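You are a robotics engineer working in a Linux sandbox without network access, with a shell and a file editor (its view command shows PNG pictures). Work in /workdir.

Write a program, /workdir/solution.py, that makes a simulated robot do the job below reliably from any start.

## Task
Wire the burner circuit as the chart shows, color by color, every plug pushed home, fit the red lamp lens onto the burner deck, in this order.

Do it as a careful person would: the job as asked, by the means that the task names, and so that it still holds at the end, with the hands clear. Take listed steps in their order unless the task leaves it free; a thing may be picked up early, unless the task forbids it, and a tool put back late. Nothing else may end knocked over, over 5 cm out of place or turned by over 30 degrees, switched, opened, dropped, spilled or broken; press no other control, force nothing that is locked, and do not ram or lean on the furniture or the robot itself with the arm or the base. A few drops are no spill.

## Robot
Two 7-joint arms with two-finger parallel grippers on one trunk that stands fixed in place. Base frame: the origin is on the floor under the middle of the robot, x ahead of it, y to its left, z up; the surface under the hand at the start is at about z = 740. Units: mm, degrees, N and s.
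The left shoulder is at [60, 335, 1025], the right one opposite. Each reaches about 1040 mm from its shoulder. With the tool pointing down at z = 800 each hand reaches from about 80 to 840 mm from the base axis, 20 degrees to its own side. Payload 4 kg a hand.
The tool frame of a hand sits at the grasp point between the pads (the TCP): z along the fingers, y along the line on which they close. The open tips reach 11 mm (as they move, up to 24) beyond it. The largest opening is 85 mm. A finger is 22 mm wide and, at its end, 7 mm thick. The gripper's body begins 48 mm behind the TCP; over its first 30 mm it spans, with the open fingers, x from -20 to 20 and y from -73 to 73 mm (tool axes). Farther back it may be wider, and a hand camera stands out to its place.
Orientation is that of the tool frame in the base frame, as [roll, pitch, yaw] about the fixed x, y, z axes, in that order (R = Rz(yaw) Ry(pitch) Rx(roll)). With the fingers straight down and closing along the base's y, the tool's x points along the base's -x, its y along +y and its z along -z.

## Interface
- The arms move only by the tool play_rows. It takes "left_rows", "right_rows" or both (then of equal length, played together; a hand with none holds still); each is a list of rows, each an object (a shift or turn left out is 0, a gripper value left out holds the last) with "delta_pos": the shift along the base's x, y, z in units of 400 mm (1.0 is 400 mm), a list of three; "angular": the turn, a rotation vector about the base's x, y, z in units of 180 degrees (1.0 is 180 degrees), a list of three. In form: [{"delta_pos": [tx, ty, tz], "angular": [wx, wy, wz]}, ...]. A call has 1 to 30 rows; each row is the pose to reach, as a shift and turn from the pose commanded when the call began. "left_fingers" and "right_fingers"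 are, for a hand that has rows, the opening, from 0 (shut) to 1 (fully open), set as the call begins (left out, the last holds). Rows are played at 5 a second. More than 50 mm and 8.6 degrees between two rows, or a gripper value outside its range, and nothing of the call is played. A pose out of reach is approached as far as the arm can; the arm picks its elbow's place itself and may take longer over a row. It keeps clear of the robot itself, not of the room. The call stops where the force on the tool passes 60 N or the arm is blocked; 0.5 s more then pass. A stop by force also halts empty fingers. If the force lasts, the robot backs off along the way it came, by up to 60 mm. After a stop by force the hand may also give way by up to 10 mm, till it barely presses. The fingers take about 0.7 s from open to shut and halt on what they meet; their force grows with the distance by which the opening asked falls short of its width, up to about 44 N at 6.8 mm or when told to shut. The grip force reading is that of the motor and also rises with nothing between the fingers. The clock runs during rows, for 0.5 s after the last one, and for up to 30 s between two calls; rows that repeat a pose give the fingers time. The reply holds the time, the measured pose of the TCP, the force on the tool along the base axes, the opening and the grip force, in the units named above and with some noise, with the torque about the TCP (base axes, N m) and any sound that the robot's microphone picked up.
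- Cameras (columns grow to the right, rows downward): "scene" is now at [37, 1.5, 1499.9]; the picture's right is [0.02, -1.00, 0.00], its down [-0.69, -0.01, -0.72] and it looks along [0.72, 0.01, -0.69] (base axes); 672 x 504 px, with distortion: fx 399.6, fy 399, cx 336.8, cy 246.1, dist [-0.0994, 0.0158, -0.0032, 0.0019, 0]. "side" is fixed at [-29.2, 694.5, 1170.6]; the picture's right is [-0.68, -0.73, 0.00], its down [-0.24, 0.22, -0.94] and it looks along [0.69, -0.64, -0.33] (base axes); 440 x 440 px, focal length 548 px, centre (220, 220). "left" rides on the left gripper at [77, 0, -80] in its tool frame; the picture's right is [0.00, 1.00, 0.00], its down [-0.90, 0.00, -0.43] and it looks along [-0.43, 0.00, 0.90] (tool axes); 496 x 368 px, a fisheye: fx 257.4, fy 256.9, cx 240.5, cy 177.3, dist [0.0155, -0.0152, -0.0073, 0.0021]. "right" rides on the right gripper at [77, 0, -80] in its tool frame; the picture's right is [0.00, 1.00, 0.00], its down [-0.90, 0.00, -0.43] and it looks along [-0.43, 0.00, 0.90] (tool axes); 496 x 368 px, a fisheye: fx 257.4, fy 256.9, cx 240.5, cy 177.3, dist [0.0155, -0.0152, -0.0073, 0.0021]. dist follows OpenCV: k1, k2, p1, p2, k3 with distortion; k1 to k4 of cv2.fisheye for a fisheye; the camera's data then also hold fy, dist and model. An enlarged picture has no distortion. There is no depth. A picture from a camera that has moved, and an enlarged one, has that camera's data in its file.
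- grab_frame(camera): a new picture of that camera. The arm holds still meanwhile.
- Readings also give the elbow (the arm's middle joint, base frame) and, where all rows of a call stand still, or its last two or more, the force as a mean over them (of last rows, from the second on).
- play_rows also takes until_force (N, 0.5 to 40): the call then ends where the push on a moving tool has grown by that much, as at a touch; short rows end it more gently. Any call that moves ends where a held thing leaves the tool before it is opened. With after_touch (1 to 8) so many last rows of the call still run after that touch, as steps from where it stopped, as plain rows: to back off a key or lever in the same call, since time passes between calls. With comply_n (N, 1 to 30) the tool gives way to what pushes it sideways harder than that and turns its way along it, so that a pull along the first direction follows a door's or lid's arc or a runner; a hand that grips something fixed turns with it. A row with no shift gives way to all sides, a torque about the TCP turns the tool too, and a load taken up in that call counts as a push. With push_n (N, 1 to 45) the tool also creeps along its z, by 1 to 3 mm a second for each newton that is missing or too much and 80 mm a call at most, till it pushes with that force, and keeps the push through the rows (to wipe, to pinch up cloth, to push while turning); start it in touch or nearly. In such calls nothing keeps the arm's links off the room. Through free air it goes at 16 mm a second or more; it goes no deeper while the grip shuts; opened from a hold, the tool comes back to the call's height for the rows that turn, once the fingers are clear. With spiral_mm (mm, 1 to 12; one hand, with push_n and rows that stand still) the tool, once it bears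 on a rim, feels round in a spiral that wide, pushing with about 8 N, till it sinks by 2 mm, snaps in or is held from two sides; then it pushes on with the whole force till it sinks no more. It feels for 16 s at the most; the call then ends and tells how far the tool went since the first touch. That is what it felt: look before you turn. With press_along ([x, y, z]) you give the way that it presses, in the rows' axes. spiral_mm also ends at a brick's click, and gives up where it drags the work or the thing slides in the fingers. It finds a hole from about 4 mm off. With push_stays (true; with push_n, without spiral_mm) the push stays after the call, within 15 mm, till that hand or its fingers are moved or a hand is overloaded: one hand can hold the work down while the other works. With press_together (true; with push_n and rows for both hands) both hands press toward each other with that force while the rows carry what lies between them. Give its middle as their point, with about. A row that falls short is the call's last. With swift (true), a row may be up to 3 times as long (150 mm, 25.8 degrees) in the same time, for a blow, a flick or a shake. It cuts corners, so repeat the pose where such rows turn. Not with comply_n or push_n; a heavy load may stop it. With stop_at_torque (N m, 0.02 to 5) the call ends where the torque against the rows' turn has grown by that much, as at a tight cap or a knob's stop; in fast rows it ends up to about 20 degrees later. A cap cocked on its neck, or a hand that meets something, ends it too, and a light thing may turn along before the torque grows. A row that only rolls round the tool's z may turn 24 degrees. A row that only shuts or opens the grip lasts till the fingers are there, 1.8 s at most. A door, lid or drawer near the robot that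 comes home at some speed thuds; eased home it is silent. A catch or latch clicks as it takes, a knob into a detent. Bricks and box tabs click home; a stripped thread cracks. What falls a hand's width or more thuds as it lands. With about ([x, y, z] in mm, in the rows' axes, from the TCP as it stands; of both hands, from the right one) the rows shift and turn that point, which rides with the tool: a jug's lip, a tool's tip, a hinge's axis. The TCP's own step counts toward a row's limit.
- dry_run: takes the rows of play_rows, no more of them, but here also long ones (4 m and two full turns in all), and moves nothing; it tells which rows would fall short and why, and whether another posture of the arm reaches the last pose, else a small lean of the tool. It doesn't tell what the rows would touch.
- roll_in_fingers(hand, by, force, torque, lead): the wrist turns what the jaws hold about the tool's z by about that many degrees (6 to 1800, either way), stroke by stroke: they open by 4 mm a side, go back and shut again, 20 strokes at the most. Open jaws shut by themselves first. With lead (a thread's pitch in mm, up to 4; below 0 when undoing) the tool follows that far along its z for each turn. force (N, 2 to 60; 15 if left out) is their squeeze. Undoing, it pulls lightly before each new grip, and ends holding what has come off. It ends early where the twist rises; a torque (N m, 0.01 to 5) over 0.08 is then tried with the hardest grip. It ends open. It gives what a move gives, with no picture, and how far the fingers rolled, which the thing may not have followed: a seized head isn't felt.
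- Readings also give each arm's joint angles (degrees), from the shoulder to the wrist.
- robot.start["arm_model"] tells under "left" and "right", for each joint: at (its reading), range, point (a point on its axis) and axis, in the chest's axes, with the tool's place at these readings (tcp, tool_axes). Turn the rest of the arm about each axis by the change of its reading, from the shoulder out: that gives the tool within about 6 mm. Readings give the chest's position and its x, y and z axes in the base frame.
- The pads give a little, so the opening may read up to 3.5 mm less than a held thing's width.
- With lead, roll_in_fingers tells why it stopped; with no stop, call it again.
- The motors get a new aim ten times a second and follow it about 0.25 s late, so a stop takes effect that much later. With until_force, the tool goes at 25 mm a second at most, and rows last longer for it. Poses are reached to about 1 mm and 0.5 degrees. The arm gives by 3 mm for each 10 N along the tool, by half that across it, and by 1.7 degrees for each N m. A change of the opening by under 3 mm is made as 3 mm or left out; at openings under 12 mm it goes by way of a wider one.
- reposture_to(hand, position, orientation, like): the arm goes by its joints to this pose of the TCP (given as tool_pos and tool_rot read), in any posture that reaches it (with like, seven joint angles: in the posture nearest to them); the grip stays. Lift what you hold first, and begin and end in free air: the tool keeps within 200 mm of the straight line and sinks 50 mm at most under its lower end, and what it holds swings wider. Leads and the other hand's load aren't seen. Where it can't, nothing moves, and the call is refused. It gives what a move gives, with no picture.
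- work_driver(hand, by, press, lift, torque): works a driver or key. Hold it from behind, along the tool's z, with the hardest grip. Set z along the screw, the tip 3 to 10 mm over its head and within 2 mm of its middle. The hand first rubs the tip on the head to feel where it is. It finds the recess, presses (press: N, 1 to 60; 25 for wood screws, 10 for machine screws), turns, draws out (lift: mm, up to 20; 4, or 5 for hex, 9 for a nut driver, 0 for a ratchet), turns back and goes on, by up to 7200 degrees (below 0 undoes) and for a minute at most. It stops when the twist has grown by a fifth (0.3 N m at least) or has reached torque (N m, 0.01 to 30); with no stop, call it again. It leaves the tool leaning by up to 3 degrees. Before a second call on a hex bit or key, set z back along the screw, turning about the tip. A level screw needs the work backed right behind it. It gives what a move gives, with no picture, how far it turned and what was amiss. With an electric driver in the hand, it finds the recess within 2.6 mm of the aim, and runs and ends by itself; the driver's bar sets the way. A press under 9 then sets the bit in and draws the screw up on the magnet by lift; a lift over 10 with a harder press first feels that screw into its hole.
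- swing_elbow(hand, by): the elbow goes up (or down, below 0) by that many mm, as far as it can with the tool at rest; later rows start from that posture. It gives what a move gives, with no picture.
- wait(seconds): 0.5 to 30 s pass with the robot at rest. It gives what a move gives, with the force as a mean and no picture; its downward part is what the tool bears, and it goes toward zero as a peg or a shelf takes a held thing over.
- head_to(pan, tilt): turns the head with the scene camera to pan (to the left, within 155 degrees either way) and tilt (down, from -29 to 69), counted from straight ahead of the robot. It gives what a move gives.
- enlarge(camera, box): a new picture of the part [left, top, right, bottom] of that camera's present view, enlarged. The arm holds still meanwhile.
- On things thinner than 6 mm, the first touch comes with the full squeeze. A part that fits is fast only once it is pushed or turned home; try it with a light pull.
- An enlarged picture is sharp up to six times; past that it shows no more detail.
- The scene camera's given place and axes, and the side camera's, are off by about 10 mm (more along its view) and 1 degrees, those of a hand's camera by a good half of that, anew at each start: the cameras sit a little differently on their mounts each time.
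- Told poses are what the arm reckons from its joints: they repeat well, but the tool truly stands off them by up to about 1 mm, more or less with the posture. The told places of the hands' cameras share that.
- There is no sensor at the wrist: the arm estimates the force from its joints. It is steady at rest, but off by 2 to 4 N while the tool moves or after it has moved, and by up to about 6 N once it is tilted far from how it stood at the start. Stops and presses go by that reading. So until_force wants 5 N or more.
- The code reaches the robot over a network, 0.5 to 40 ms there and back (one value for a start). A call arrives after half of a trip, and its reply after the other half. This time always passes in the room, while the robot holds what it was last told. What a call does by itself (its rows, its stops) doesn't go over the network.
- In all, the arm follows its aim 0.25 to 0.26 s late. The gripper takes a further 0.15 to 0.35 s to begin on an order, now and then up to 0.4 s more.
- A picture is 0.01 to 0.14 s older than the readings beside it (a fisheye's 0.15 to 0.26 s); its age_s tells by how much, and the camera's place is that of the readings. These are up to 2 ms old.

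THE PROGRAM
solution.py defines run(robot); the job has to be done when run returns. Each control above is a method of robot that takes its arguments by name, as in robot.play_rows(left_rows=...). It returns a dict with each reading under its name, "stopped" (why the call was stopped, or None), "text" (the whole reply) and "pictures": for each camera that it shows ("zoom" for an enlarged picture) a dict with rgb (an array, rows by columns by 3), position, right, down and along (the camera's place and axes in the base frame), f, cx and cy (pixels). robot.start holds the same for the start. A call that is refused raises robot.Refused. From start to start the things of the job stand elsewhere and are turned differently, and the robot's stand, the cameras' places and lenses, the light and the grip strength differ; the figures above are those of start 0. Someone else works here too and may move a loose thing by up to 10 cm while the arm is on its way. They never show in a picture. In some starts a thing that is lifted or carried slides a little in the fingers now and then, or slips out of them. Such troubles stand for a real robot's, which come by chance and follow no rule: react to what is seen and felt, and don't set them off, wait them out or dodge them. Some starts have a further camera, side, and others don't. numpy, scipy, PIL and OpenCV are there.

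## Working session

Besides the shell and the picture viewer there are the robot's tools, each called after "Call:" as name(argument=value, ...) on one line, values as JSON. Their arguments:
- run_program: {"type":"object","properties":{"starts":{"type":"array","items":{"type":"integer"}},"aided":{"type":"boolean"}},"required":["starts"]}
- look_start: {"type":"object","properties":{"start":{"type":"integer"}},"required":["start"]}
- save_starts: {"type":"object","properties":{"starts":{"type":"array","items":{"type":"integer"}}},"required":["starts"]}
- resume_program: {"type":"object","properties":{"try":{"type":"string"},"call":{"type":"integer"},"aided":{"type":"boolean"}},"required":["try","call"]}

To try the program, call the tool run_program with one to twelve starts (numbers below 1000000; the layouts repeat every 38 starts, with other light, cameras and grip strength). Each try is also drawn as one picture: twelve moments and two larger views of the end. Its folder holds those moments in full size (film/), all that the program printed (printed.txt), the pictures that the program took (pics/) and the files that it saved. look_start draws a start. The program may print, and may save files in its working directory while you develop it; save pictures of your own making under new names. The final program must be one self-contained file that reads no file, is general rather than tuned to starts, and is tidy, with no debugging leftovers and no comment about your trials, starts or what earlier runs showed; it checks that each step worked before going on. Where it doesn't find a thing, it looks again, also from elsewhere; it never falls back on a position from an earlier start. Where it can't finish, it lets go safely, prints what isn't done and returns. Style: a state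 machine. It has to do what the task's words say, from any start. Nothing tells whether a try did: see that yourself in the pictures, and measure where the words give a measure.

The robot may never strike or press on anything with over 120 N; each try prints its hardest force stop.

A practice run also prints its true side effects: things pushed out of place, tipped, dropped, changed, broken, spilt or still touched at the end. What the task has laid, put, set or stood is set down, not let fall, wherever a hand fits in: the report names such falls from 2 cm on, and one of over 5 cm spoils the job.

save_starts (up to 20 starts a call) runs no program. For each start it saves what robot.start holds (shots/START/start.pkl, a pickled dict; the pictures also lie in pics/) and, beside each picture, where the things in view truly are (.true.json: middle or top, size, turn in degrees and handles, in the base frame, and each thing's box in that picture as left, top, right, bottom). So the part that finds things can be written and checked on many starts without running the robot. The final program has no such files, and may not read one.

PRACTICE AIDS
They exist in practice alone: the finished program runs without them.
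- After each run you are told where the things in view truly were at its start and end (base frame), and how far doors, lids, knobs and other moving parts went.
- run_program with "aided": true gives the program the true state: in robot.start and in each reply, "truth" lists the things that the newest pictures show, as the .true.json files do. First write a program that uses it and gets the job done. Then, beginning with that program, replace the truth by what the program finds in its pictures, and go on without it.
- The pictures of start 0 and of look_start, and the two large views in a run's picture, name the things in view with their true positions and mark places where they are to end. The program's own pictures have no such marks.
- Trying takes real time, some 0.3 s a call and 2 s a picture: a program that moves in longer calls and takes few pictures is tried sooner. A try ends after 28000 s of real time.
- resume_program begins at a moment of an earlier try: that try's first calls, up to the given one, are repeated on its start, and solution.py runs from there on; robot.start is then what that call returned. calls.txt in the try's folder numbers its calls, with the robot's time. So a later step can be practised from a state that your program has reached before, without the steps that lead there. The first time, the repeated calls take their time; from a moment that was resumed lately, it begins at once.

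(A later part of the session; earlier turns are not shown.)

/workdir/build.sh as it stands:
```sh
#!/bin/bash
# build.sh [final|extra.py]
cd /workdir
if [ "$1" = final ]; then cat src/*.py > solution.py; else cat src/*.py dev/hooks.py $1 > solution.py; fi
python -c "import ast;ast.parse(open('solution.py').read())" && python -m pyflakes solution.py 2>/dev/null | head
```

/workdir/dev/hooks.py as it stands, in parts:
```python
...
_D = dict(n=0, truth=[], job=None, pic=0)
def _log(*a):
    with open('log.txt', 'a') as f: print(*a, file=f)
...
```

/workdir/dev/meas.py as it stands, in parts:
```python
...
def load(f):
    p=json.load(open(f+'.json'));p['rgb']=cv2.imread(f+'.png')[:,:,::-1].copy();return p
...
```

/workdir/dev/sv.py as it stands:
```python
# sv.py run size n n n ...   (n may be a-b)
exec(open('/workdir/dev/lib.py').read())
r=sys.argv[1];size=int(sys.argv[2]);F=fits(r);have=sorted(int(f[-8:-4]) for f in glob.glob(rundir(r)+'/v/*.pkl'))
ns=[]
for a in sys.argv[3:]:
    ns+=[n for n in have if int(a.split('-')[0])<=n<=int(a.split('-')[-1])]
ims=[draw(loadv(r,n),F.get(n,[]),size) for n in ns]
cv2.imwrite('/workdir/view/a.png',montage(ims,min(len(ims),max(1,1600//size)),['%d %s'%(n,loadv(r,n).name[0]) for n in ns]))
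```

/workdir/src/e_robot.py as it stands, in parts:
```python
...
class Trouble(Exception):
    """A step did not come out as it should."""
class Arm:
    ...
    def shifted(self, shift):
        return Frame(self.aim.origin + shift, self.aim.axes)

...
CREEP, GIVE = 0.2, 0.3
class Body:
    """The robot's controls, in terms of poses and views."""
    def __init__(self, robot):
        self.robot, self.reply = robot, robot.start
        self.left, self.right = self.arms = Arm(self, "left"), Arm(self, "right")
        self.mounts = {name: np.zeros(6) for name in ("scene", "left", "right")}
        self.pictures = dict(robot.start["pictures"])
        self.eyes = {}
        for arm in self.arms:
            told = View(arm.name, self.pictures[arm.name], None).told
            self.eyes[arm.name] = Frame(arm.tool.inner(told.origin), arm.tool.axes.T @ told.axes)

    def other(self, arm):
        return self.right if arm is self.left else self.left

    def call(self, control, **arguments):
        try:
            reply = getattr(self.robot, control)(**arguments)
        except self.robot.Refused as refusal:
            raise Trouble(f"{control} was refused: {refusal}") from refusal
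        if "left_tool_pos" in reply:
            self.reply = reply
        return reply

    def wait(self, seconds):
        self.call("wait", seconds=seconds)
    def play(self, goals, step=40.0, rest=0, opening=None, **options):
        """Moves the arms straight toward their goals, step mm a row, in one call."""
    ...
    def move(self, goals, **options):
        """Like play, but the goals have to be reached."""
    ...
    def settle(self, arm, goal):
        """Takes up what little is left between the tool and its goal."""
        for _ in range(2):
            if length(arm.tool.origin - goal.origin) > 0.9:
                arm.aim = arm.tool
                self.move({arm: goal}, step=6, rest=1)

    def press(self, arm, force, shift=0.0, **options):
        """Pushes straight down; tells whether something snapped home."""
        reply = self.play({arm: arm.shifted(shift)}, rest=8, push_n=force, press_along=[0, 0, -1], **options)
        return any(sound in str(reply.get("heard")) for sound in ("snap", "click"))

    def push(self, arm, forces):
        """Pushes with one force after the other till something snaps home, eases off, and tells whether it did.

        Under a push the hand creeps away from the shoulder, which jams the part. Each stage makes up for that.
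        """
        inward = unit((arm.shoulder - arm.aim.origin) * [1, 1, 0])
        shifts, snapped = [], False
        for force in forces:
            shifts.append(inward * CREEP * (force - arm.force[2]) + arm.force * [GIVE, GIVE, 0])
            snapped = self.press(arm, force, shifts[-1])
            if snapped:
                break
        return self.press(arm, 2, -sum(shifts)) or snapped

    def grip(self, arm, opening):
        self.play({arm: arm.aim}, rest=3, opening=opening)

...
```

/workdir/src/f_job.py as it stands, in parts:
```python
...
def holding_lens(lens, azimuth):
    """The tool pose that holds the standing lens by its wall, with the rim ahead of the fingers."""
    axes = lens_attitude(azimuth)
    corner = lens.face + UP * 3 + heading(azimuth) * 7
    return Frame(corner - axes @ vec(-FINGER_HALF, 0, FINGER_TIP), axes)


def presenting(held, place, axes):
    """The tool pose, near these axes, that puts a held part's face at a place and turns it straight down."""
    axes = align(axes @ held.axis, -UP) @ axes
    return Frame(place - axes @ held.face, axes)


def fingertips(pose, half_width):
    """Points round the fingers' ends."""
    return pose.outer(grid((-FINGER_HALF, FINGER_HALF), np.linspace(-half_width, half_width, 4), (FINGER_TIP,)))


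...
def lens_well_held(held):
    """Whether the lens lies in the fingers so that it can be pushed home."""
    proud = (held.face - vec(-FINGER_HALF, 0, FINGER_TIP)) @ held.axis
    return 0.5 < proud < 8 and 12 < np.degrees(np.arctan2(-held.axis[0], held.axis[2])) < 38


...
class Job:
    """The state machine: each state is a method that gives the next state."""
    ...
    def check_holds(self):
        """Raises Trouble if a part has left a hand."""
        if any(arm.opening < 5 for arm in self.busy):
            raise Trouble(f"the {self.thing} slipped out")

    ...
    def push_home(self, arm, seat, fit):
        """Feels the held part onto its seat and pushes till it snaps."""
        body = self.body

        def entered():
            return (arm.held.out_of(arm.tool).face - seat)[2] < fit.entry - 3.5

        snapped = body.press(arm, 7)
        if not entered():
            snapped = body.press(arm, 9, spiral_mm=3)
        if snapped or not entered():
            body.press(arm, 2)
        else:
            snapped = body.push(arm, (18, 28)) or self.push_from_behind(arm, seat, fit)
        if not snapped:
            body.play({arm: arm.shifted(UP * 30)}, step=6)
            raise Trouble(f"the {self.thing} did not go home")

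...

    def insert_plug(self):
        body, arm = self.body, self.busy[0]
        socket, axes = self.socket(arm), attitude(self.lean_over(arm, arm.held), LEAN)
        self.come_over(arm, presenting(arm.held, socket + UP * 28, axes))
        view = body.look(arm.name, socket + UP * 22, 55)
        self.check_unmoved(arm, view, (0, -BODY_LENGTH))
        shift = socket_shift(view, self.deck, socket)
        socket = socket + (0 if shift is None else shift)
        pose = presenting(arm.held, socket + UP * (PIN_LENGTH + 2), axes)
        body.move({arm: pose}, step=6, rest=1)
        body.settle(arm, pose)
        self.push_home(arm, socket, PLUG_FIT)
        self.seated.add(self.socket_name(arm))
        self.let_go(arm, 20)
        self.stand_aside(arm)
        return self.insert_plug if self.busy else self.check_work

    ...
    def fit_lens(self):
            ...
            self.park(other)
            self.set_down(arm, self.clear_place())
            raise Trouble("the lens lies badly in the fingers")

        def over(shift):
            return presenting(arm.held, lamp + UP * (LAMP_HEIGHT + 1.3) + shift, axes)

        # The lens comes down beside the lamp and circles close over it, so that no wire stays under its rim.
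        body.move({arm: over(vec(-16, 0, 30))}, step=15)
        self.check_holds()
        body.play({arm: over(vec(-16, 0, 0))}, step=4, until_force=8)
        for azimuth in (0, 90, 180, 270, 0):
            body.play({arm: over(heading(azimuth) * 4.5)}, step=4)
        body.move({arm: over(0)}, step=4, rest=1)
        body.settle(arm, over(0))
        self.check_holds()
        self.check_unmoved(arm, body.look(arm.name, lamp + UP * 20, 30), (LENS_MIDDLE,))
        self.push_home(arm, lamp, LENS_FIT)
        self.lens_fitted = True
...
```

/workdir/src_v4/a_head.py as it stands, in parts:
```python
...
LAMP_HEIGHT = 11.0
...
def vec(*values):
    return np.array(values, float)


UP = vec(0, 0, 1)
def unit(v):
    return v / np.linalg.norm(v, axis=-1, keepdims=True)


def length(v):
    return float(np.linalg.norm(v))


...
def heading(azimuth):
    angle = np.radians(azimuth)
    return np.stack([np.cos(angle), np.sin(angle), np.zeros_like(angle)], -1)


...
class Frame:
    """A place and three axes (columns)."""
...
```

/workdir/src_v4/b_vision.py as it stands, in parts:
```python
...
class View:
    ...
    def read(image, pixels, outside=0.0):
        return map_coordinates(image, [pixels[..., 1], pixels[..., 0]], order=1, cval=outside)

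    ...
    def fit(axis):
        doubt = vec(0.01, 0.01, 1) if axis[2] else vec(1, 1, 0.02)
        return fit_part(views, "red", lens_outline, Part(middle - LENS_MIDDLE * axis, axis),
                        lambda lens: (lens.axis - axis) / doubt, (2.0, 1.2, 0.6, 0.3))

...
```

```bash
cd /workdir && python - <<'E'
p='src/e_robot.py';s=open(p).read()
a=s.index('    def press(self, arm, force');b=s.index('    def grip(self')
s=s[:a]+'''    def press(self, arm, force, shift=0.0, **options):
        self.play({arm: arm.shifted(shift)}, rest=8, push_n=force, press_along=[0, 0, -1], **options)

    def push(self, arm, forces):
        """Pushes down with one force after the other till something has snapped home, then eases off.

        Under a push the hand creeps away from the shoulder, which jams the part. Each stage makes up for that.
        """
        inward = unit((arm.shoulder - arm.aim.origin) * [1, 1, 0])
        shifts = []
        for force in forces:
            if not self.snapped:
                shifts.append(inward * CREEP * (force - arm.force[2]) + arm.force * [GIVE, GIVE, 0])
                self.press(arm, force, shifts[-1])
        self.press(arm, 2, -sum(shifts))

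'''+s[b:]
s=s.replace('''            self.reply = reply
        return reply
''','''            self.reply = reply
        self.snapped |= any(sound in str(reply.get("heard")) for sound in ("snap", "click"))
        return reply
''')
s=s.replace('''        self.eyes = {}
''','''        self.snapped = False
        self.eyes = {}
''')
open(p,'w').write(s)
p='src/f_job.py';s=open(p).read()
a=s.index('        snapped = body.press(arm, 7)');b=s.index('    def insert_plug')
s=s[:a]+'''        body.snapped = False
        body.press(arm, 7)
        if not entered():
            body.press(arm, 9, spiral_mm=3)
        body.push(arm, (18, 28) if entered() else ())
        if entered() and not body.snapped:
            self.push_from_behind(arm, seat, fit)
        if not body.snapped:
            body.play({arm: arm.shifted(UP * 30)}, step=6)
            raise Trouble(f"the {self.thing} did not go home")

    def push_from_behind(self, arm, seat, fit):
        """Pushes a part that stands in its seat on its back, where the fingers cannot slide along it.

        If it does not snap home, the fingers take it again as before.
        """
        body, loose = self.body, arm.opening + 7
        hold = presenting(arm.held, seat + UP * fit.catch, arm.aim.axes)
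        edge = min(fingertips(hold, 0), key=lambda point: point[2])
        back = seat + UP * fit.back - unit(hold.axes[:, 2] * [1, 1, 0]) * fit.aside

        def take(pose):
            body.grip(arm, loose)
            body.play({arm: pose}, step=4, rest=1)
            body.settle(arm, pose)
            body.grip(arm, 0)

        take(Frame(hold.origin + back - edge, hold.axes))
        body.press(arm, 7)
        body.push(arm, (20, 32, 45, 45))
        if not body.snapped:
            take(hold)

'''+s[b:]
open(p,'w').write(s)
E
./build.sh; sed -n '600,625p;680,695p' runs/029_start24/log.txt | cut -c1-150; grep -n -B3 -A6 "REFUSED" runs/029_start28/log.txt | cut -c1-170 | head -30; sed -n 207,226p runs/029_start28/log.txt | cut -c1-150
```

```text
  #604 824s play R[595.  116.7 818.6] F[-3. -1.  2.] w15.6 sw61 REL[-1.3  3.2 11.7]   
  #605 824s play R[591.5 112.3 817.4] F[-2.  1. -1.] w15.6 sw61 REL[-4.8 -1.2 10.5]   
  #606 825s play R[596.2 107.9 817.9] F[-3.  2.  0.] w15.6 sw61 REL[-0.1 -5.6 11. ]   
  #607 826s play R[599.  110.1 819. ] F[-7. -5.  3.] w15.6 sw61 REL[ 2.6 -3.6 12. ]   
  #608 827s play R[596.1 113.  817.5] F[-1. -0. -0.] w15.6 sw61 REL[-0.2 -0.4 10.6]   
  #609 828s play R[596.  112.8 819.9] F[-1.  1.  0.] w15.6 sw61 REL[-0.  -0.6 13. ]   
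   > fit_part 0.1s [610] [602.  114.9 799.8] tilt 0.2 az 318 s0.07
!! TROUBLE fit_lens the lens has moved in the fingers
== recover  after #610
== fit_lens  after #610
  #611 830s play R[595.2 112.8 963.6] F[-3. -0. -1.] w15.6 sw63   
  #612 833s play L[574.8 221.8 968.6] F[-1. -1.  0.] w20.1 sw108 R[576.  113.3 966.9] F[-1.  1. -0.] w15.6 sw62   
   > fit_part 0.3s [613, 614] [579.7 114.5 958.3] tilt 2.3 az 16 s0.00
  #615 835s play L[420.6 324.9 970. ] F[ 0. -1.  0.] w20.1 sw121   
  #616 837s repo L[ 380.   440.  1020.2] F[ 1. -1. -0.] w20.1 sw80 q[ -88   53 -127  125   62   81  118]   
  #620 841s play R[377.2  43.7 967.3] F[-1. -0. -0.] w15.6 sw52   
  #621 843s play R[377.3  44.1 820.6] F[-2.  2. -1.] w15.6 sw52   
  #622 847s play R[377.2  44.4 770.9] F[-2. -0.  1.] w15.6 sw53 {'until_force': 6} {'stopped in row 19 (right hand)': 'the force on the tool changed b
  #623 850s play R[377.2  44.4 770.9] F[-2. -0.  1.] w40.5 sw53   
  #624 851s play R[407.7  49.8 817.1] F[-3.  1. -2.] w40.5 sw52   
!! TROUBLE fit_lens the lens lies badly in the fingers
== recover  after #624
== find_lens  after #624
  #625 853s play R[407.4  49.7 960.7] F[-2.  1. -2.] w40.5 sw52   
  #626 864s repo R[ 379.7 -440.4 1020.2] F[-2.  2. -2.] w40.5 sw81 q[ -87   54 -127  125   62   82  117]   
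   > lens_spots 0.0s 629 [([552.0, 136.0, 740.0], 0.61), ([562.0, 204.0, 740.0], 0.6)]
== fit_lens  after #685
  #686 963s play R[371.9  33.3 963.3] F[-2.  2. -2.] w15.6 sw4   
  #687 967s swin R[373.2  33.3 962.2] F[-3.  0.  0.] w15.6 sw63 q[  9  52 -92 108  77  83 -97]   
  #688 970s play L[574.7 221.5 969. ] F[-0. -1.  0.] w40.5 sw86 R[575.1 113.  966.5] F[-4.  0. -1.] w15.6 sw70   
   > fit_part 0.2s [689, 690] [582.5 115.2 948.6] tilt 0.7 az 228 s0.62
  #691 972s swin L[574.6 221.5 969. ] F[ 0. -1.  1.] w40.5 sw108 q[ -40   83 -120  109   91   86  148]   
  #692 974s play L[420.2 325.  969.8] F[-1. -0.  0.] w40.5 sw122   
  #693 976s repo L[ 380.2  440.6 1020.1] F[0. 0. 0.] w40.5 sw80 q[ -88   53 -127  125   62   81  118]   
  #697 980s play R[377.9  44.5 966.5] F[-1.  1. -0.] w15.6 sw63   
  #698 982s play R[377.   45.2 819.3] F[-2. -0. -0.] w15.6 sw63   
  #699 986s play R[377.7  44.7 767.7] F[-2.  0.  1.] w15.6 sw63 {'until_force': 6} {'stopped in row 20 (right hand)': 'the force on the tool changed b
  #700 988s play R[377.8  44.7 767.7] F[-1.  0.  0.] w39.6 sw63   
  #701 990s play R[407.1  50.8 813.6] F[-2.  0. -1.] w39.6 sw63   
!! TROUBLE fit_lens the lens lies badly in the fingers
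== recover  after #701
== find_lens  after #701
44-  #52 79s swin L[723.  258.  815.2] F[ 0. -1.  1.] w10.8 sw24 q[ -2  64 -25  47  23  73 104]   
45-  #53 82s play L[ 719.9  258.3 1079.4] F[-0. -0.  3.] w10.8 sw24   
46-  #54 85s play L[ 428.4  258.8 1099.5] F[0. 0. 2.] w10.8 sw0   
47:  #55 REFUSED reposture_to was refused: it found no way there; nothing moved
48-  #56 89s swin L[ 428.5  258.5 1099.8] F[0. 0. 2.] w10.8 sw70 q[ -46   44 -115   96   50   96   56]   
49-  #57 92s play L[ 377.3  222.8 1098.9] F[ 1. -0.  2.] w10.8 sw108   
50-== catch_plug black after #57
51-  #58 96s play R[368.1 128.3 986.9] F[ 1.  2. -0.] w84.8 sw38   
52-   > hanging_plug 0.4s [59, 60] [433.8 168.2 836.4] tilt 5.6 az 197 s1.00 err[-0.2  0.2 -2.6] truetilt 5
53-   > fit_part 0.3s [59, 60] [434.  168.2 838.9] tilt 5.1 az 192 s0.91 err[ 0.   0.2 -0.1] truetilt 5
--
149-  #156 215s swin L[629.2 354.3 815.2] F[-0. -1.  1.] w10.8 sw23 q[-17  52 -28  76  25  58  79]   
150-  #157 218s play L[ 628.9  354.7 1079.6] F[-0. -0.  2.] w10.8 sw24   
151-  #158 220s play L[ 428.3  354.1 1099.7] F[ 1. -0.  1.] w10.8 sw8   
152:  #159 REFUSED reposture_to was refused: it found no way there; nothing moved
153-  #160 223s swin L[ 428.4  354.5 1099.8] F[ 0. -1.  1.] w10.8 sw60 q[ -56   39 -101   87   39  100   55]   
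154-  #161 227s play L[ 377.7  222.6 1099.4] F[2. 0. 1.] w10.8 sw107   
155-== catch_plug red after #161
156-  #162 231s play R[367.7 127.8 987.3] F[ 2.  1. -1.] w85.2 sw38   
157-   > hanging_plug 0.1s [163, 164] [448.1 183.8 845. ] tilt 5.8 az 100 s1.00 err[ 0.1  0.8 -1. ] truetilt 6
158-   > fit_part 0.3s [163, 164] [448.7 183.6 846. ] tilt 5.7 az 87 s0.93 err[ 0.7  0.6 -0. ] truetilt 6
   > fit_part 0.1s [211] [578.2 194.7 815.3] tilt 0.2 az 106 s0.88 err[ 0.2 -0.3  0.3] truetilt 0
   > socket_shift 0.0s (211, array([ 0.1, -0.3,  0.3]))
  #212 286s play L[567.5 201.9 825.7] F[ 2. -2.  3.] w10.4 sw89 REL[-0.4 -0.5 16.8]   
  #213 287s play L[568.4 202.1 824.4] F[ 2. -1.  3.] w10.4 sw89 REL[ 0.6 -0.5 15.6]   
  #214 290s play L[567.8 202.4 819.9] F[-1. -1.  5.] w10.4 sw89 REL[-0.1 -0.2 11.1] {'push_n': 7}  
  #215 300s play L[566.4 203.3 813.3] F[ 0. -3.  4.] w10.0 sw88 REL[-0.1  0.   5.2] {'push_n': 9, 'spiral_mm': 3} {'the left tool went since the first
  #216 303s play L[565.9 203.6 813.1] F[-1. -2. 19.] w10.0 sw88 REL[-0.3  0.1  5.2] {'push_n': 18}  
  #217 305s play L[565.8 203.5 811.7] F[ 0. -3. 28.] w10.0 sw89 REL[ 0.  -0.2  4. ] {'push_n': 28}  
  #218 308s play L[567.  203.  811.9] F[ 0. -2.  2.] w10.0 sw87 REL[ 0.4 -0.3  3.7] {'push_n': 2}  
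  #219 309s play L[566.9 202.9 811.9] F[ 0. -2.  3.] w16.8 sw87 REL[ 0.3 -0.4  3.7]   
  #220 311s play L[567.1 202.  830.2] F[-0. -2.  1.] w16.8 sw85 REL[-0.5 -0.3 21.4]   
  #221 313s play L[567.2 202.  830.1] F[ 0. -2.  1.] w7.2 sw85 REL[-0.4 -0.3 21.3]   
  #222 315s play L[567.7 202.1 830.3] F[-1. -2.  6.] w7.2 sw85 REL[ 0.2 -0.2 21.6] {'push_n': 7}  
  #223 317s play L[567.3 202.2 825.8] F[-3. -1. 28.] w7.2 sw85 REL[ 0.4 -0.4 17.3] {'push_n': 28} {'heard': 'snap'} 
  #224 320s play L[567.2 202.2 826.5] F[-2. -1.  2.] w6.4 sw84 REL[-0.5 -0.1 17.7] {'push_n': 2}  
  #225 321s play L[567.7 202.2 827.1] F[-1. -2.  2.] w20.0 sw84 REL[ 0.  -0.1 18.3]   
  #226 323s play L[499.6 248.7 865.1] F[ 2. -2.  2.] w20.0 sw84   
  #227 325s play L[499.3 248.7 960.8] F[-1. -4.  1.] w20.0 sw82   
  #228 326s play L[468.4 325.9 970.4] F[ 1. -4.  2.] w20.0 sw93   
== insert_plug red after #228
```

```bash
cd /workdir && sed -n '586,600p;670,680p' runs/029_start24/log.txt | cut -c1-150; python dev/sv.py 029_start24 320 568-570 580 598-600 610 613 614 683 689 690
```

```text
  #592 806s play R[602.  114.8 819.6] F[-3.  2. -0.] w22.8 sw60 REL[ 7.5  1.8 13.4]   
  #593 807s play R[595.  113.1 808.7] F[-1.  0.  4.] w22.8 sw60 REL[ 0.5 -0.1  2.5]   
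  #594 809s play R[594.1 114.  808.9] F[-2.  0.  4.] w15.9 sw59 REL[-0.4  1.   2.7]   
  #595 810s play R[593.8 112.1 836.6] F[-2.  1. -1.] w15.9 sw59 REL[-0.7 -1.1 30.4]   
!! TROUBLE fit_lens the lens did not go home
== recover  after #595
== fit_lens  after #595
  #596 812s play R[593.7 112.7 960.8] F[-3.  1. -1.] w15.9 sw60   
  #597 815s play L[574.5 221.8 968.9] F[-1. -1.  1.] w20.1 sw108 R[574.  112.5 964.3] F[-3.  0. -0.] w15.9 sw61   
   > fit_part 0.3s [598, 599] [580.8 114.4 944.4] tilt 2.5 az 348 s0.71
  #600 817s play L[419.8 324.6 970. ] F[-1. -1.  1.] w20.1 sw122   
  #601 819s play R[580.2 112.2 847.3] F[-1. -0. -1.] w15.9 sw61   
  #602 821s play R[579.5 112.7 817.6] F[-2.  3.  1.] w15.9 sw60 REL[-16.8  -0.7  10.7] {'until_force': 8}  
  #603 823s play R[596.2 114.9 819.6] F[-8.  1.  3.] w15.6 sw62 REL[-0.3  1.5 12.6]   
  #604 824s play R[595.  116.7 818.6] F[-3. -1.  2.] w15.6 sw61 REL[-1.3  3.2 11.7]   
  #677 950s play R[411.6  62.3 911.9] F[-1. -0.  0.] w30.3 sw55   
   > lens_spots 0.0s 678 [([379.0, 35.0, 740.0], 0.93)]
   > fit_part 0.2s [675, 679] [379.5  35.4 747.5] tilt 0.1 az 1 s0.94
== lift_lens  after #679
  #680 953s swin R[411.3  62.6 911.6] F[-2.  1. -0.] w30.3 sw23 q[ 35  50 -28  61  17  88 -19]   
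  #681 954s play R[373.1  32.8 842.7] F[-2. -0. -0.] w27.6 sw-1   
  #682 957s play R[372.9  32.9 803.4] F[-1.  1. -0.] w27.6 sw-7 {'until_force': 10}  
   > fit_part 0.1s [683] [379.3  35.9 747.5] tilt 0.2 az 345 s0.88
  #684 960s play R[372.9  33.1 767.6] F[-2.  1.  1.] w27.6 sw-13 {'until_force': 8}  
  #685 961s play R[372.8  33.1 767.6] F[-2.  1.  1.] w15.6 sw-13   
== fit_lens  after #685
```

View /workdir/view/a.png

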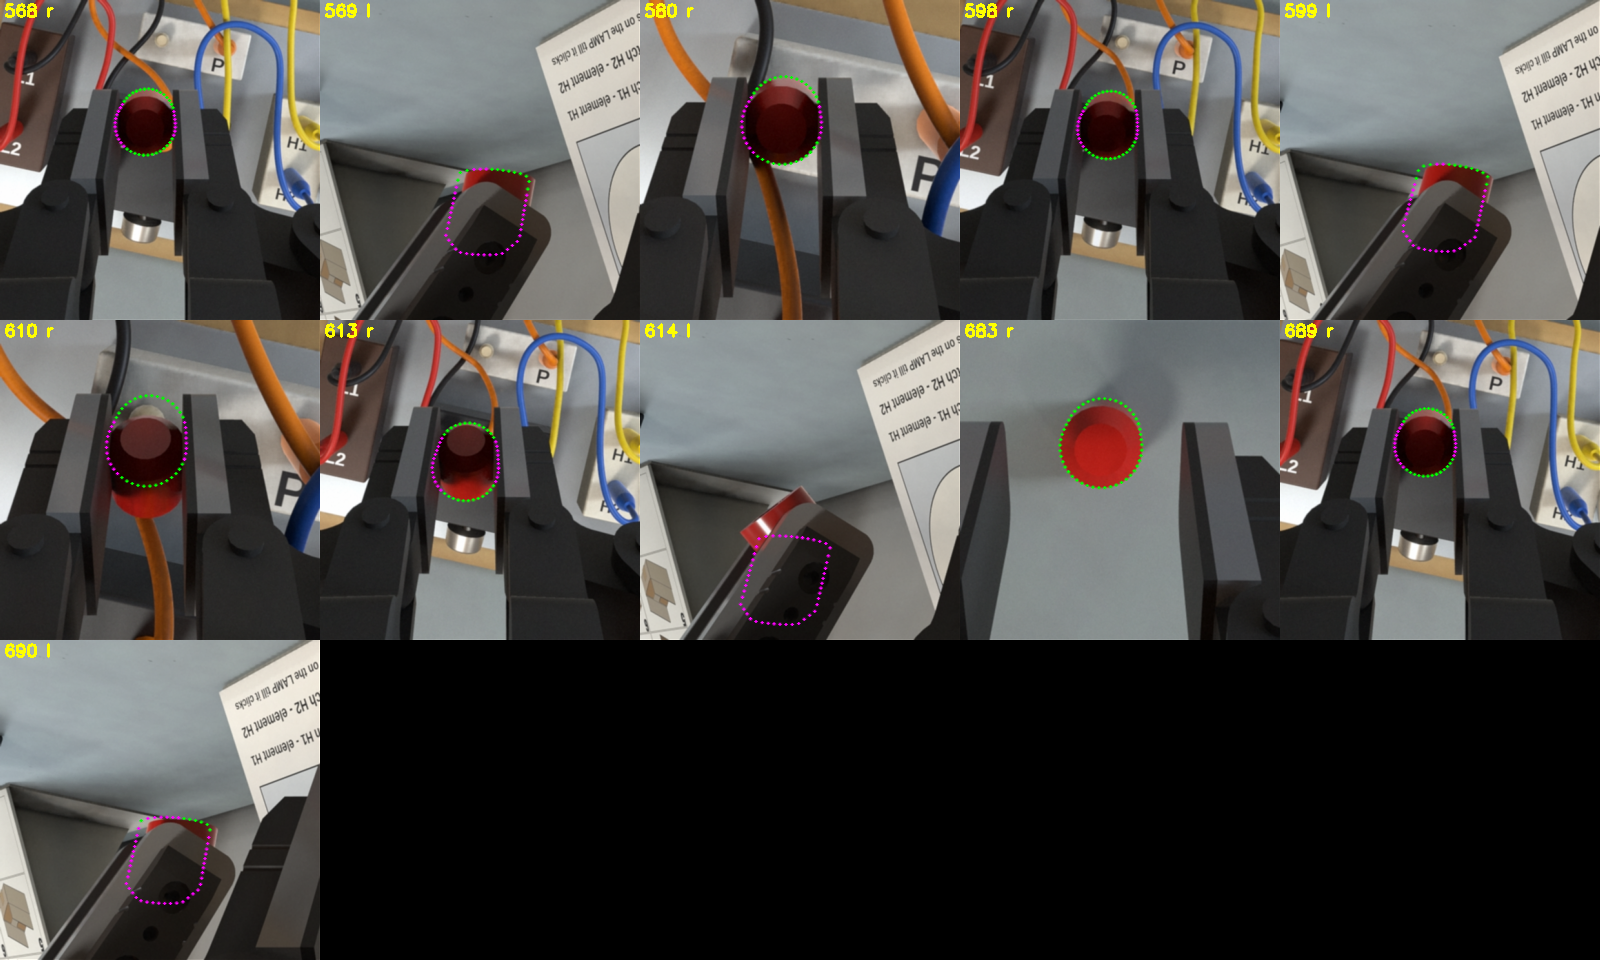

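```bash
cd /workdir && python - <<'E'
import re,glob
sc=[]
for f in sorted(glob.glob('runs/02[589]_*/log.txt')):
    st=''
    for l in open(f):
        if l.startswith('=='): st=l.split()[1]+' '+l.split()[2]
        m=re.search(r'fit_part \S+ \[\d+, \d+\].* s(\d\.\d\d)',l)
        if m and st.startswith(('measure','fit_lens')): sc.append((float(m.group(1)),f.split('/')[1],st))
sc.sort();print(len(sc),sc[:14])
E
python - <<'E'
p='/workdir/src/f_job.py';s=open(p).read()
s=s.replace("corner = lens.face + UP * 3 + heading(azimuth) * 7","corner = lens.face + UP * 4 + heading(azimuth) * 7")
s=s.replace("    return 0.5 < proud < 8 and 12 < np.degrees(np.arctan2(-held.axis[0], held.axis[2])) < 38",
"    return held.score > 0.25 and -1 < proud < 8 and 12 < np.degrees(np.arctan2(-held.axis[0], held.axis[2])) < 38")
s=s.replace("""        body.move({arm: over(vec(-16, 0, 30))}, step=15)
        self.check_holds()
""","""        body.move({arm: over(vec(-16, 0, 30))}, step=15, rest=1)
        body.settle(arm, over(vec(-16, 0, 30)))
        self.check_holds()
""")
s=s.replace("lamp + UP * (LAMP_HEIGHT + 1.3) + shift","lamp + UP * (LAMP_HEIGHT + 1.6) + shift")
open(p,'w').write(s)
E
cat src/b_vision.py
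```

```text
186 [(0.0, '025_start36', 'fit_lens after'), (0.0, '029_start24', 'fit_lens after'), (0.45, '029_start20', 'measure_plugs orange'), (0.5, '029_start34', 'measure_plugs orange'), (0.62, '029_start24', 'fit_lens after'), (0.67, '025_start36', 'measure_plugs black'), (0.68, '029_start24', 'measure_plugs orange'), (0.7, '025_start18', 'measure_plugs black'), (0.7, '029_start24', 'measure_plugs red'), (0.71, '029_start24', 'fit_lens after'), (0.74, '028_start31', 'measure_plugs red'), (0.74, '029_start24', 'measure_plugs yellow'), (0.75, '029_start18', 'measure_plugs black'), (0.76, '025_start36', 'measure_plugs black')]

# ---------------------------------------------------------------- pictures

class View:
    """An enlarged picture with its camera; mount is the camera's offset from its told pose."""

    def __init__(self, name, picture, mount, hands=()):
        self.name = name
        self.rgb = cv2.GaussianBlur(picture["rgb"].astype(np.float32), (0, 0), 0.8)
        self.told = Frame(vec(*picture["position"]),
                          np.array([picture["right"], picture["down"], picture["along"]], float).T)
        self.focal = picture["f"]
        self.centre = vec(picture["cx"], picture["cy"])
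        self.mount = mount
        self.hands = hands
        self.maps = {}

    def camera(self, mount=None):
        mount = self.mount if mount is None else mount
        return Frame(self.told.outer(mount[:3]), self.told.axes @ spin(mount[3:]))

    def project(self, points, mount=None):
        local = self.camera(mount).inner(points)
        return local[..., :2] / np.maximum(local[..., 2:], 1.0) * self.focal + self.centre

    def rays(self, pixels):
        flat = (pixels - self.centre) / self.focal
        return unit(np.concatenate([flat, np.ones_like(flat[..., :1])], -1)) @ self.camera().axes.T

    def on_level(self, pixels, height):
        origin, rays = self.camera().origin, self.rays(pixels)
        return origin + rays * (height - origin[2]) / np.minimum(rays[..., 2:], -1e-3)

    def scale(self, point):
        """Pixels for each mm at that place."""
        return self.focal / max(self.camera().inner(point)[2], 1.0)

    def shows(self, points, margin=3):
        pixels = self.project(points)
        return np.all((pixels > margin) & (pixels < vec(*self.rgb.shape[1::-1]) - margin), -1)

    @cached_property
    def fingers(self):
        """A mask of the pixels that the fingers cover."""
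        mask = np.zeros(self.rgb.shape[:2], np.float32)
        for tool, opening in self.hands:
            for half, thick, end in ((FINGER_HALF + 0.7, 8, FINGER_TIP + 0.7), (8, 14, 19), (16, 26, -22)):
                for side in (-1, 1):
                    faces = side * (opening / 2 + vec(-0.7, thick))
                    corners = tool.outer(grid((-half, half), faces, (end - 45, end)))
                    if self.camera().inner(corners)[:, 2].min() > 10:
                        cv2.fillConvexPoly(mask, cv2.convexHull(self.project(corners).round().astype(np.int32)), 1)
        return mask

    def hidden(self, points):
        """Which points lie behind a finger or outside the picture."""
        return self.sample(self.fingers, points, outside=1.0) > 0.5

    @staticmethod
    def read(image, pixels, outside=0.0):
        return map_coordinates(image, [pixels[..., 1], pixels[..., 0]], order=1, cval=outside)

    def sample(self, image, points, outside=0.0):
        return self.read(image, self.project(points), outside)

    def paint(self, colour):
        """How much each pixel has the colour, from 0 to 1."""
        if colour not in self.maps:
            hue, saturation, value = cv2.split(cv2.cvtColor(self.rgb, cv2.COLOR_RGB2HSV))
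            if colour == "black":
                usual = np.percentile(value, 70)
                share = ramp(value / usual, 0.62, 0.36) * ramp(saturation * value, 34, 18)
            else:
                middle, width = HUES[colour]
                off = (hue - middle + 180) % 360 - 180
                share = np.exp(-0.5 * (off / width) ** 4) * ramp(saturation, 0.22, 0.45) * ramp(value, 15, 35)
            self.maps[colour] = share.astype(np.float32)
        return self.maps[colour]

    def slopes(self, blur):
        """The products xx, xy and yy of the colours' slopes, scaled so that a clear edge gives about 1."""
        smooth = cv2.GaussianBlur(self.rgb, (0, 0), blur)
        dy, dx = (slope * blur for slope in np.gradient(smooth, axis=(0, 1)))
        xx, xy, yy = ((a * b).sum(2) for a, b in ((dx, dx), (dx, dy), (dy, dy)))
        return [part / (xx + yy + 40) for part in (xx, xy, yy)]


# ---------------------------------------------------------------- plugs in pictures

# Groups of (along, across) probes round a plug, each with the weight of its colour.
PLUG_PROBES = (
    (0.55, grid((-2, -7, -12, -17, -22), (-3.6, 0, 3.6))),
    (0.15, grid((-26, -29), (-1.5, 1.5))),
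    (0.30, grid((-35, -38, -41), (0,))),
    (-0.25, grid((-3, -9, -15, -21), (8.5,))),
    (-0.25, grid((-3, -9, -15, -21), (-8.5,))),
    (-0.30, grid((-33, -38), (-5.5, 5.5))),
    (-0.45, grid((3, 8), (-3.6, 0, 3.6))),
)
PROBE_PLACES = np.concatenate([places for _, places in PLUG_PROBES])
PROBE_WEIGHTS = np.concatenate([np.full(len(places), weight / len(places)) for weight, places in PLUG_PROBES])


def plug_scores(view, colour, shoulders, axes):
    """How well plugs in these poses explain the picture; 1 is a perfect match."""
    scores = np.empty(len(shoulders))
    for first in range(0, len(shoulders), 20000):
        part = slice(first, first + 20000)
        shoulder, axis = shoulders[part, None], axes[part, None]
        across = np.cross(axis, unit(shoulder - view.camera().origin))
        sine = np.linalg.norm(across, axis=-1, keepdims=True).clip(0.3, 1)
        past_rim = (PROBE_PLACES[:, :1] > 0) * BODY_RADIUS * np.sqrt(1 - sine ** 2) / sine
        points = shoulder + axis * (PROBE_PLACES[:, :1] + past_rim) + unit(across) * PROBE_PLACES[:, 1:]
        scores[part] = view.sample(view.paint(colour), points) @ PROBE_WEIGHTS
    return scores


def coloured_pixels(view, colour, scale, spacing):
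    """Pixels, about spacing mm apart, that could be in the middle of a plug."""
    smooth = cv2.GaussianBlur(view.paint(colour), (0, 0), 2.0 * scale)
    surround = cv2.GaussianBlur(view.paint(colour), (0, 0), 10.0 * scale)
    free = cv2.GaussianBlur(view.fingers, (0, 0), 2.0 * scale) < 0.1
    step = max(1, int(spacing * scale))
    rows, columns = np.nonzero((free & (smooth > 0.5) & (smooth > surround + 0.1))[::step, ::step])
    return np.stack([columns, rows], 1) * float(step)


def best_plugs(views, colour, middles, directions, level=False, count=6):
    """The best distinct plugs with the middle of the body at one of middles."""
    def rate(middle, axis):
        return np.mean([plug_scores(view, colour, middle + 12 * axis, axis) for view in views], 0)

    middle, axis = np.repeat(middles, len(directions), 0), np.tile(directions, (len(middles), 1))
    scores = rate(middle, axis)
    free = vec(1, 1, 0 if level else 1)
    noise = np.random.default_rng(0)
    found = []
    while len(found) < count and len(scores) and scores.max() > 0.25:
        best = scores.argmax()
        place, way = middle[best], axis[best]
        for spread in (2.0, 1.2, 0.7):
            places = place + noise.normal(0, spread, (400, 3)) * free
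            ways = unit(way + noise.normal(0, spread / 18, (400, 3)) * free)
            top = np.argsort(rate(places, ways))[-20:]
            place, way = places[top].mean(0), unit(ways[top].mean(0))
        scores[np.linalg.norm(middle - middle[best], axis=1) < 10] = 0
        if all(length(other.at(-12) - place) > 9 for other in found):
            found.append(Part(place + 12 * way, way, float(rate(place[None], way[None])[0])))
    return sorted(found, key=lambda plug: -plug.score)


def lying_plugs(view, colour, near, reach, admits):
    """Plugs that lie level at the height of near, within reach of it and at places that admits lets through."""
    middles = view.on_level(coloured_pixels(view, colour, view.scale(near), 2.5), near[2])
    middles = middles[np.all(abs(middles - near) < reach, 1) & admits(middles)]
    return best_plugs([view], colour, middles, heading(np.arange(0.0, 360, 12)), level=True)


def hanging_plug(views, colour, near, reach):
    """The plug that hangs within reach of a place, from two or more views, or None."""
    first = views[0]
    eye = first.camera().origin
    rays = first.rays(coloured_pixels(first, colour, first.scale(near), 2.5))
    depths = length(near - eye) + np.arange(-reach, reach, 2.5)
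    middles = (eye + rays[:, None] * depths[:, None]).reshape(-1, 3)
    middles = middles[np.linalg.norm(middles - near, axis=1) < reach]
    for view in views[1:]:
        middles = middles[view.sample(view.paint(colour), middles) > 0.4]
    middles = middles[::1 + len(middles) // 8000]
    slopes = np.linspace(-0.6, 0.6, 5)
    found = best_plugs(views, colour, middles, unit(grid(slopes, slopes, (-1,))), count=3)
    return found[0] if found else None


def plug_outline(plug, eye):
    """Points on a plug's outline as seen from eye, their outward directions, and which are of the pin."""
    across = unit(np.cross(plug.axis, plug.face - eye))
    toward = unit(np.cross(plug.axis, across))
    sight = unit(plug.face - eye)
    ahead = toward if (toward @ sight) * (plug.axis @ sight) < 0 else -toward
    points, outward, pin = [], [], []

    def add(point, direction, of_pin=False):
        points.append(point)
        outward.append(direction)
        pin.append(of_pin)

    for side in (across, -across):
        for along in np.arange(-1.0, -BODY_LENGTH, -2):
            add(plug.at(along) + side * BODY_RADIUS, side)
        slope = (BODY_RADIUS - TAIL_RADIUS) / TAPER_LENGTH
        for back in (2.5, 4, 5.5, 7):
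            add(plug.at(-BODY_LENGTH - back) + side * (BODY_RADIUS - slope * back), side - slope * plug.axis)
        for share in (0.42, 0.55, 0.68, 0.8):
            rim = side * share + ahead * np.sqrt(1 - share ** 2)
            add(plug.face + rim * BODY_RADIUS, plug.axis + 0.3 * share * side)
        for share in (0.72, 0.8):
            rim = side * share - ahead * np.sqrt(1 - share ** 2)
            add(plug.at(-BODY_LENGTH - TAPER_LENGTH) + rim * TAIL_RADIUS, -plug.axis + 0.3 * share * side)
        for along in (4.5, 5.8, 7.1, 8.4, 9.7):
            add(plug.at(along) + side * PIN_RADIUS, side, True)
        for share in (0.1, 0.3):
            rim = side * share + ahead * np.sqrt(1 - share ** 2)
            add(plug.at(PIN_LENGTH) + rim * TIP_RADIUS, plug.axis, True)
    return np.array(points), np.array(outward), np.array(pin)


# ---------------------------------------------------------------- the lens in pictures

def lens_spots(view, near, reach):
    """Places at the height of near and within reach of it that show a red patch as large and round as the lens."""
    glint = cv2.getStructuringElement(cv2.MORPH_ELLIPSE, (1 + 2 * int(2.5 * view.scale(near)),) * 2)
    red = cv2.morphologyEx(view.paint("red"), cv2.MORPH_CLOSE, glint)
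    depth = cv2.distanceTransform((red > 0.5).astype(np.uint8), cv2.DIST_L2, 5)
    circle = heading(np.arange(0.0, 360, 15))[:, :2]
    spots = []
    while depth.max() > 4 * view.scale(near):
        pixel = vec(*np.unravel_index(depth.argmax(), depth.shape)[::-1])
        radius = depth.max()
        place = view.on_level(pixel, near[2])
        scale = view.scale(place)
        cv2.circle(depth, pixel.astype(int).tolist(), int(2.5 * radius), 0, -1)
        inside, outside = (view.read(red, pixel + circle * size * scale).mean() for size in (6.5, 13))
        score = inside - outside - abs(radius / scale - 8) / 4
        if score > 0.3 and np.all(abs(place - near) < reach):
            spots.append(Part(place + UP * LENS_MIDDLE, -UP, float(score)))
    return sorted(spots, key=lambda spot: -spot.score)


def lens_outline(lens, eye):
    """Points on the lens's outline as seen from eye, their outward directions, and that all border on its colour."""
    middle = lens.at(LENS_MIDDLE)
    sight = middle - eye
    plane = crosswise(unit(sight))
    circle = heading(np.arange(0.0, 360, 7.5))[:, :2]
    rays = np.concatenate([lens.at(-back) + radius * circle @ crosswise(lens.axis) for back, radius in LENS_RINGS]) - eye
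    sides = ConvexHull(rays * (sight @ sight / (rays @ sight))[:, None] @ plane.T).equations
    reaches = -sides[:, 2] / np.maximum(circle @ sides[:, :2].T, 1e-9)
    points = middle + circle * reaches.min(1)[:, None] @ plane
    return points, sides[reaches.argmin(1), :2] @ plane, np.zeros(len(points), bool)


def resting_lens(views, spots, table):
    """The lens, standing or fallen over, from its spot in each of two views; or None."""
    eyes = [view.camera().origin for view in views]
    planes = [crosswise(unit(spot - eye)) for spot, eye in zip(spots, eyes)]
    middle = np.linalg.lstsq(np.concatenate(planes), np.concatenate([plane @ eye for plane, eye in zip(planes, eyes)]),
                             rcond=None)[0]

    def fit(axis):
        doubt = vec(0.01, 0.01, 1) if axis[2] else vec(1, 1, 0.02)
        return fit_part(views, "red", lens_outline, Part(middle - LENS_MIDDLE * axis, axis),
                        lambda lens: (lens.axis - axis) / doubt, (2.0, 1.2, 0.6, 0.3))

    lens = fit(-UP)
    if lens.score < 0.9:
        lens = max([lens, *map(fit, heading(np.arange(0.0, 360, 45)))], key=lambda lens: lens.score)
    if lens.axis[2] < -0.9 and 2.2 < lens.face[2] - table < 5:
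        lens = Part(lens.at(-LENS_RINGS[1][0]), UP, lens.score)
    return lens if lens.score > 0.6 else None


# ---------------------------------------------------------------- fitting outlines

def find_edges(view, colour, points, outward, plain, reach):
    """The edges next to these outline points: their pixels, their normals and how clear each is.

    Unless a point is plain, the colour is expected on its inner side.
    """
    pixels = view.project(points)
    normals = unit(view.project(points + outward * 0.2) - pixels)
    scale = view.scale(points.mean(0))
    spread = max(reach * scale, 1.2)
    offsets = np.arange(-np.ceil(2.5 * spread) - 2, np.ceil(2.5 * spread) + 2.1, 0.5)
    line = pixels[:, None] + normals[:, None] * offsets[:, None]
    beside = normals[:, None, ::-1] * [-1, 1] * 0.35 * scale
    band = np.stack([line - beside, line, line + beside])
    profile = np.stack([view.read(view.rgb[..., channel], band).mean(0) for channel in range(3)], -1)
    strength = np.linalg.norm(profile[:, 3:] - profile[:, :-3], axis=-1)
    offsets = offsets[3:] - 0.75
    line = pixels[:, None] + normals[:, None] * offsets[:, None]
    gap = normals[:, None] * max(0.6 * scale, 2.0)
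    drop = view.read(view.paint(colour), line - gap) - view.read(view.paint(colour), line + gap)
    liking = np.where(plain[:, None], 0.6, 0.1 + 0.9 * np.clip(drop, 0, 1))
    peaks = (strength >= np.roll(strength, 1, 1)) & (strength >= np.roll(strength, -1, 1))
    merit = peaks * np.sqrt(strength) * liking * np.exp(-0.5 * (offsets / spread) ** 2)
    rows, best = np.arange(len(points)), merit[:, 1:-1].argmax(1) + 1
    before, top, after = (strength[rows, best + step] for step in (-1, 0, 1))
    offset = offsets[best] + 0.25 * np.clip((after - before) / (2 * top - before - after + 1e-6), -2, 2)
    clear = ramp(top, 3, 14) * np.sqrt(liking[rows, best]) * ~view.hidden(points)
    return pixels + normals * offset[:, None], normals, clear


def fit_part(views, colour, outline, guess, constraints, reaches=(1.4, 0.9, 0.5, 0.3, 0.3), slack=(0.3, 0.3)):
    """Fits a part's outline to the edges in the views, each of which may be off by its slack.

    constraints(part) gives further residuals, in standard deviations. The score of the result is
    the share of the visible outline that lies on an edge, in the view where that is least.
    """
    sideways = crosswise(guess.axis)

    def posed(x):
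        return Part(guess.face + x[:3], unit(guess.axis + x[3:5] @ sideways / 20))

    def drawn(x, index):
        camera = views[index].camera()
        points, outward, plain = outline(posed(x), camera.origin)
        return points + camera.axes[:, :2] @ x[5 + 3 * index:7 + 3 * index] * slack[index], outward, plain

    def misses(x, index):
        pixels, normals, _ = edges[index]
        return np.sum((views[index].project(drawn(x, index)[0]) - pixels) * normals, 1) + x[7 + 3 * index] / 2

    def residuals(x):
        parts = [constraints(posed(x)), x[5:]]
        for index, view in enumerate(views):
            miss, soft = misses(x, index), max(0.5 * reach * view.scale(guess.face), 0.8)
            parts.append(edges[index][2] * miss / np.sqrt(1 + (miss / soft) ** 2) / 1.2)
        return np.concatenate(parts)

    x = np.zeros(5 + 3 * len(views))
    for reach in reaches:
        edges = [find_edges(view, colour, *drawn(x, index), reach) for index, view in enumerate(views)]
        x = least_squares(residuals, x, max_nfev=8).x
    shares = []
    for index, view in enumerate(views):
        close = abs(misses(x, index)) < max(0.3 * view.scale(guess.face), 1.2)
        shares.append(np.sum(close & (edges[index][2] > 0.3)) / max(np.sum(~view.hidden(drawn(x, index)[0])), 8))
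    part = posed(x)
    part.score = float(min(shares))
    return part


def search_held(views, colour, outline, held, tool):
    """The pose near held, flat between the pads, that fits the edges best; both in the tool's frame."""
    part = held.out_of(tool)
    outlines = []
    for view in views:
        points, outward, plain = outline(part, view.camera().origin)
        normals = unit(view.project(points + outward * 0.2) - view.project(points))
        blur = 0.4 * view.scale(part.face)
        outlines.append((view, tool.inner(points) - held.face, normals, plain, view.slopes(blur), 2.5 * blur))

    def rate(changes):
        swings = turn("y", changes[:, 2:])
        faces = held.face + np.insert(changes[:, :2], 1, 0, axis=1)
        total = 0
        for view, local, normals, plain, slopes, gap in outlines:
            pixels = view.project(tool.outer(local @ swings.transpose(0, 2, 1) + faces[:, None]))
            xx, xy, yy = (view.read(part, pixels) for part in slopes)
            edge = xx * normals[:, 0] ** 2 + 2 * xy * normals[:, 0] * normals[:, 1] + yy * normals[:, 1] ** 2
            inside, outside = (view.read(view.paint(colour), pixels + way * gap * normals) for way in (-1, 1))
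            merit = np.where(plain, edge * (1 - 0.5 * inside), edge * (0.4 + 0.6 * np.clip(inside - outside, 0, 1)))
            total = total + ((merit - 0.3) * (view.read(view.fingers, pixels, 1.0) < 0.5)).sum(1)
        return total - np.linalg.norm(changes / vec(6, 6, 10), axis=1)

    coarse = grid(np.arange(-12, 12.1, 1), np.arange(-12, 12.1, 1), np.arange(-24, 24.1, 3))
    steps = vec(-0.7, -0.35, 0, 0.35, 0.7)
    fine = (coarse[np.argsort(rate(coarse))[-20:], None] + grid(steps, steps, steps * 3)).reshape(-1, 3)
    dx, dz, swing = fine[rate(fine).argmax()]
    return Part(held.face + vec(dx, 0, dz), turn("y", swing) @ held.axis)
```

```bash
cd /workdir && cat > dev/x_fault.py <<'E'

# fault: (colour, state, nth entry, after k motion calls, which hand)
SETS = {
 'A': [('black', 'lift_wire', 1, 2, 'holder'), ('red', 'change_over', 1, 2, 'other'), ('orange', 'insert_plug', 1, 2, 'right'),
       ('yellow', 'insert_plug', 2, 2, 'right'), ('blue', 'measure_plugs', 1, 2, 'left'), ('lens', 'fit_lens', 1, 1, 'holder')],
 'B': [('black', 'catch_plug', 1, 1, 'holder'), ('red', 'insert_plug', 2, 3, 'right'), ('orange', 'catch_plug', 2, 1, 'holder'),
       ('yellow', 'lift_wire', 1, 1, 'holder'), ('blue', 'insert_plug', 1, 2, 'left'), ('lens', 'fit_lens', 1, 2, 'holder')],
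}
KEYS = KKK
_F = dict(entries=Counter(), calls=0, faults=[], busy=False)
def _fstate(name):
    f = getattr(Job, name)
    def g(self):
        _F['key'] = (self.colour if self.wires else 'lens', name); _F['entries'][_F['key']] += 1; _F['calls'] = 0
        return f(self)
    g.__name__ = name; setattr(Job, name, g)
for _n in 'lift_wire change_over insert_plug measure_plugs fit_lens catch_plug recover'.split(): _fstate(_n)
_play = Body.play
def _fplay(self, goals, *a, **k):
    r = _play(self, goals, *a, **k)
    if _F['busy'] or 'key' not in _F: return r
    _F['calls'] += 1; job = _D['job']
    for fault in _F['faults']:
        if fault[:2] == _F['key'] and fault[2] == _F['entries'][_F['key']] and fault[3] == _F['calls']:
            arm = dict(holder=job.holder, other=self.other(job.holder), left=self.left, right=self.right)[fault[4]]
            _F['busy'] = True; _F['faults'].remove(fault); _log('!! TROUBLE injected', fault)
            _play(self, {arm: arm.aim}, rest=8, opening=arm.opening + 14); self.grip(arm, 0); _F['busy'] = False
            break
    return r
Body.play = _fplay
def run(robot):
    key = min(KEYS, key=lambda k: length(vec(*k) - vec(*robot.start['left_tool_pos'], *robot.start['right_tool_pos'])))
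    _F['faults'] = list(SETS[KEYS[key]])
    Job(robot).run()
E
cat > dev/mkfault.py <<'E'
import sys,pickle
K={}
for a in sys.argv[1:]:
    n,s=a.split(':');d=pickle.load(open('/workdir/shots/%s/start.pkl'%n,'rb'));K[tuple(float(x) for x in list(d['left_tool_pos'])+list(d['right_tool_pos']))]=s
open('/tmp/x.py','w').write(open('/workdir/dev/x_fault.py').read().replace('KKK',repr(K)));print(K)
E
python dev/mkfault.py 35:A 27:B 30:A 25:B && ./build.sh /tmp/x.py
```

```text
{(468.0, 277.1, 1007.6, 449.9, -91.4, 1086.9): 'A', (509.7, 188.4, 1048.2, 418.1, -192.3, 1090.3): 'B', (481.3, 252.5, 1031.5, 499.0, -214.6, 1051.5): 'A', (510.4, 186.7, 999.2, 490.1, -234.0, 1024.4): 'B'}
```

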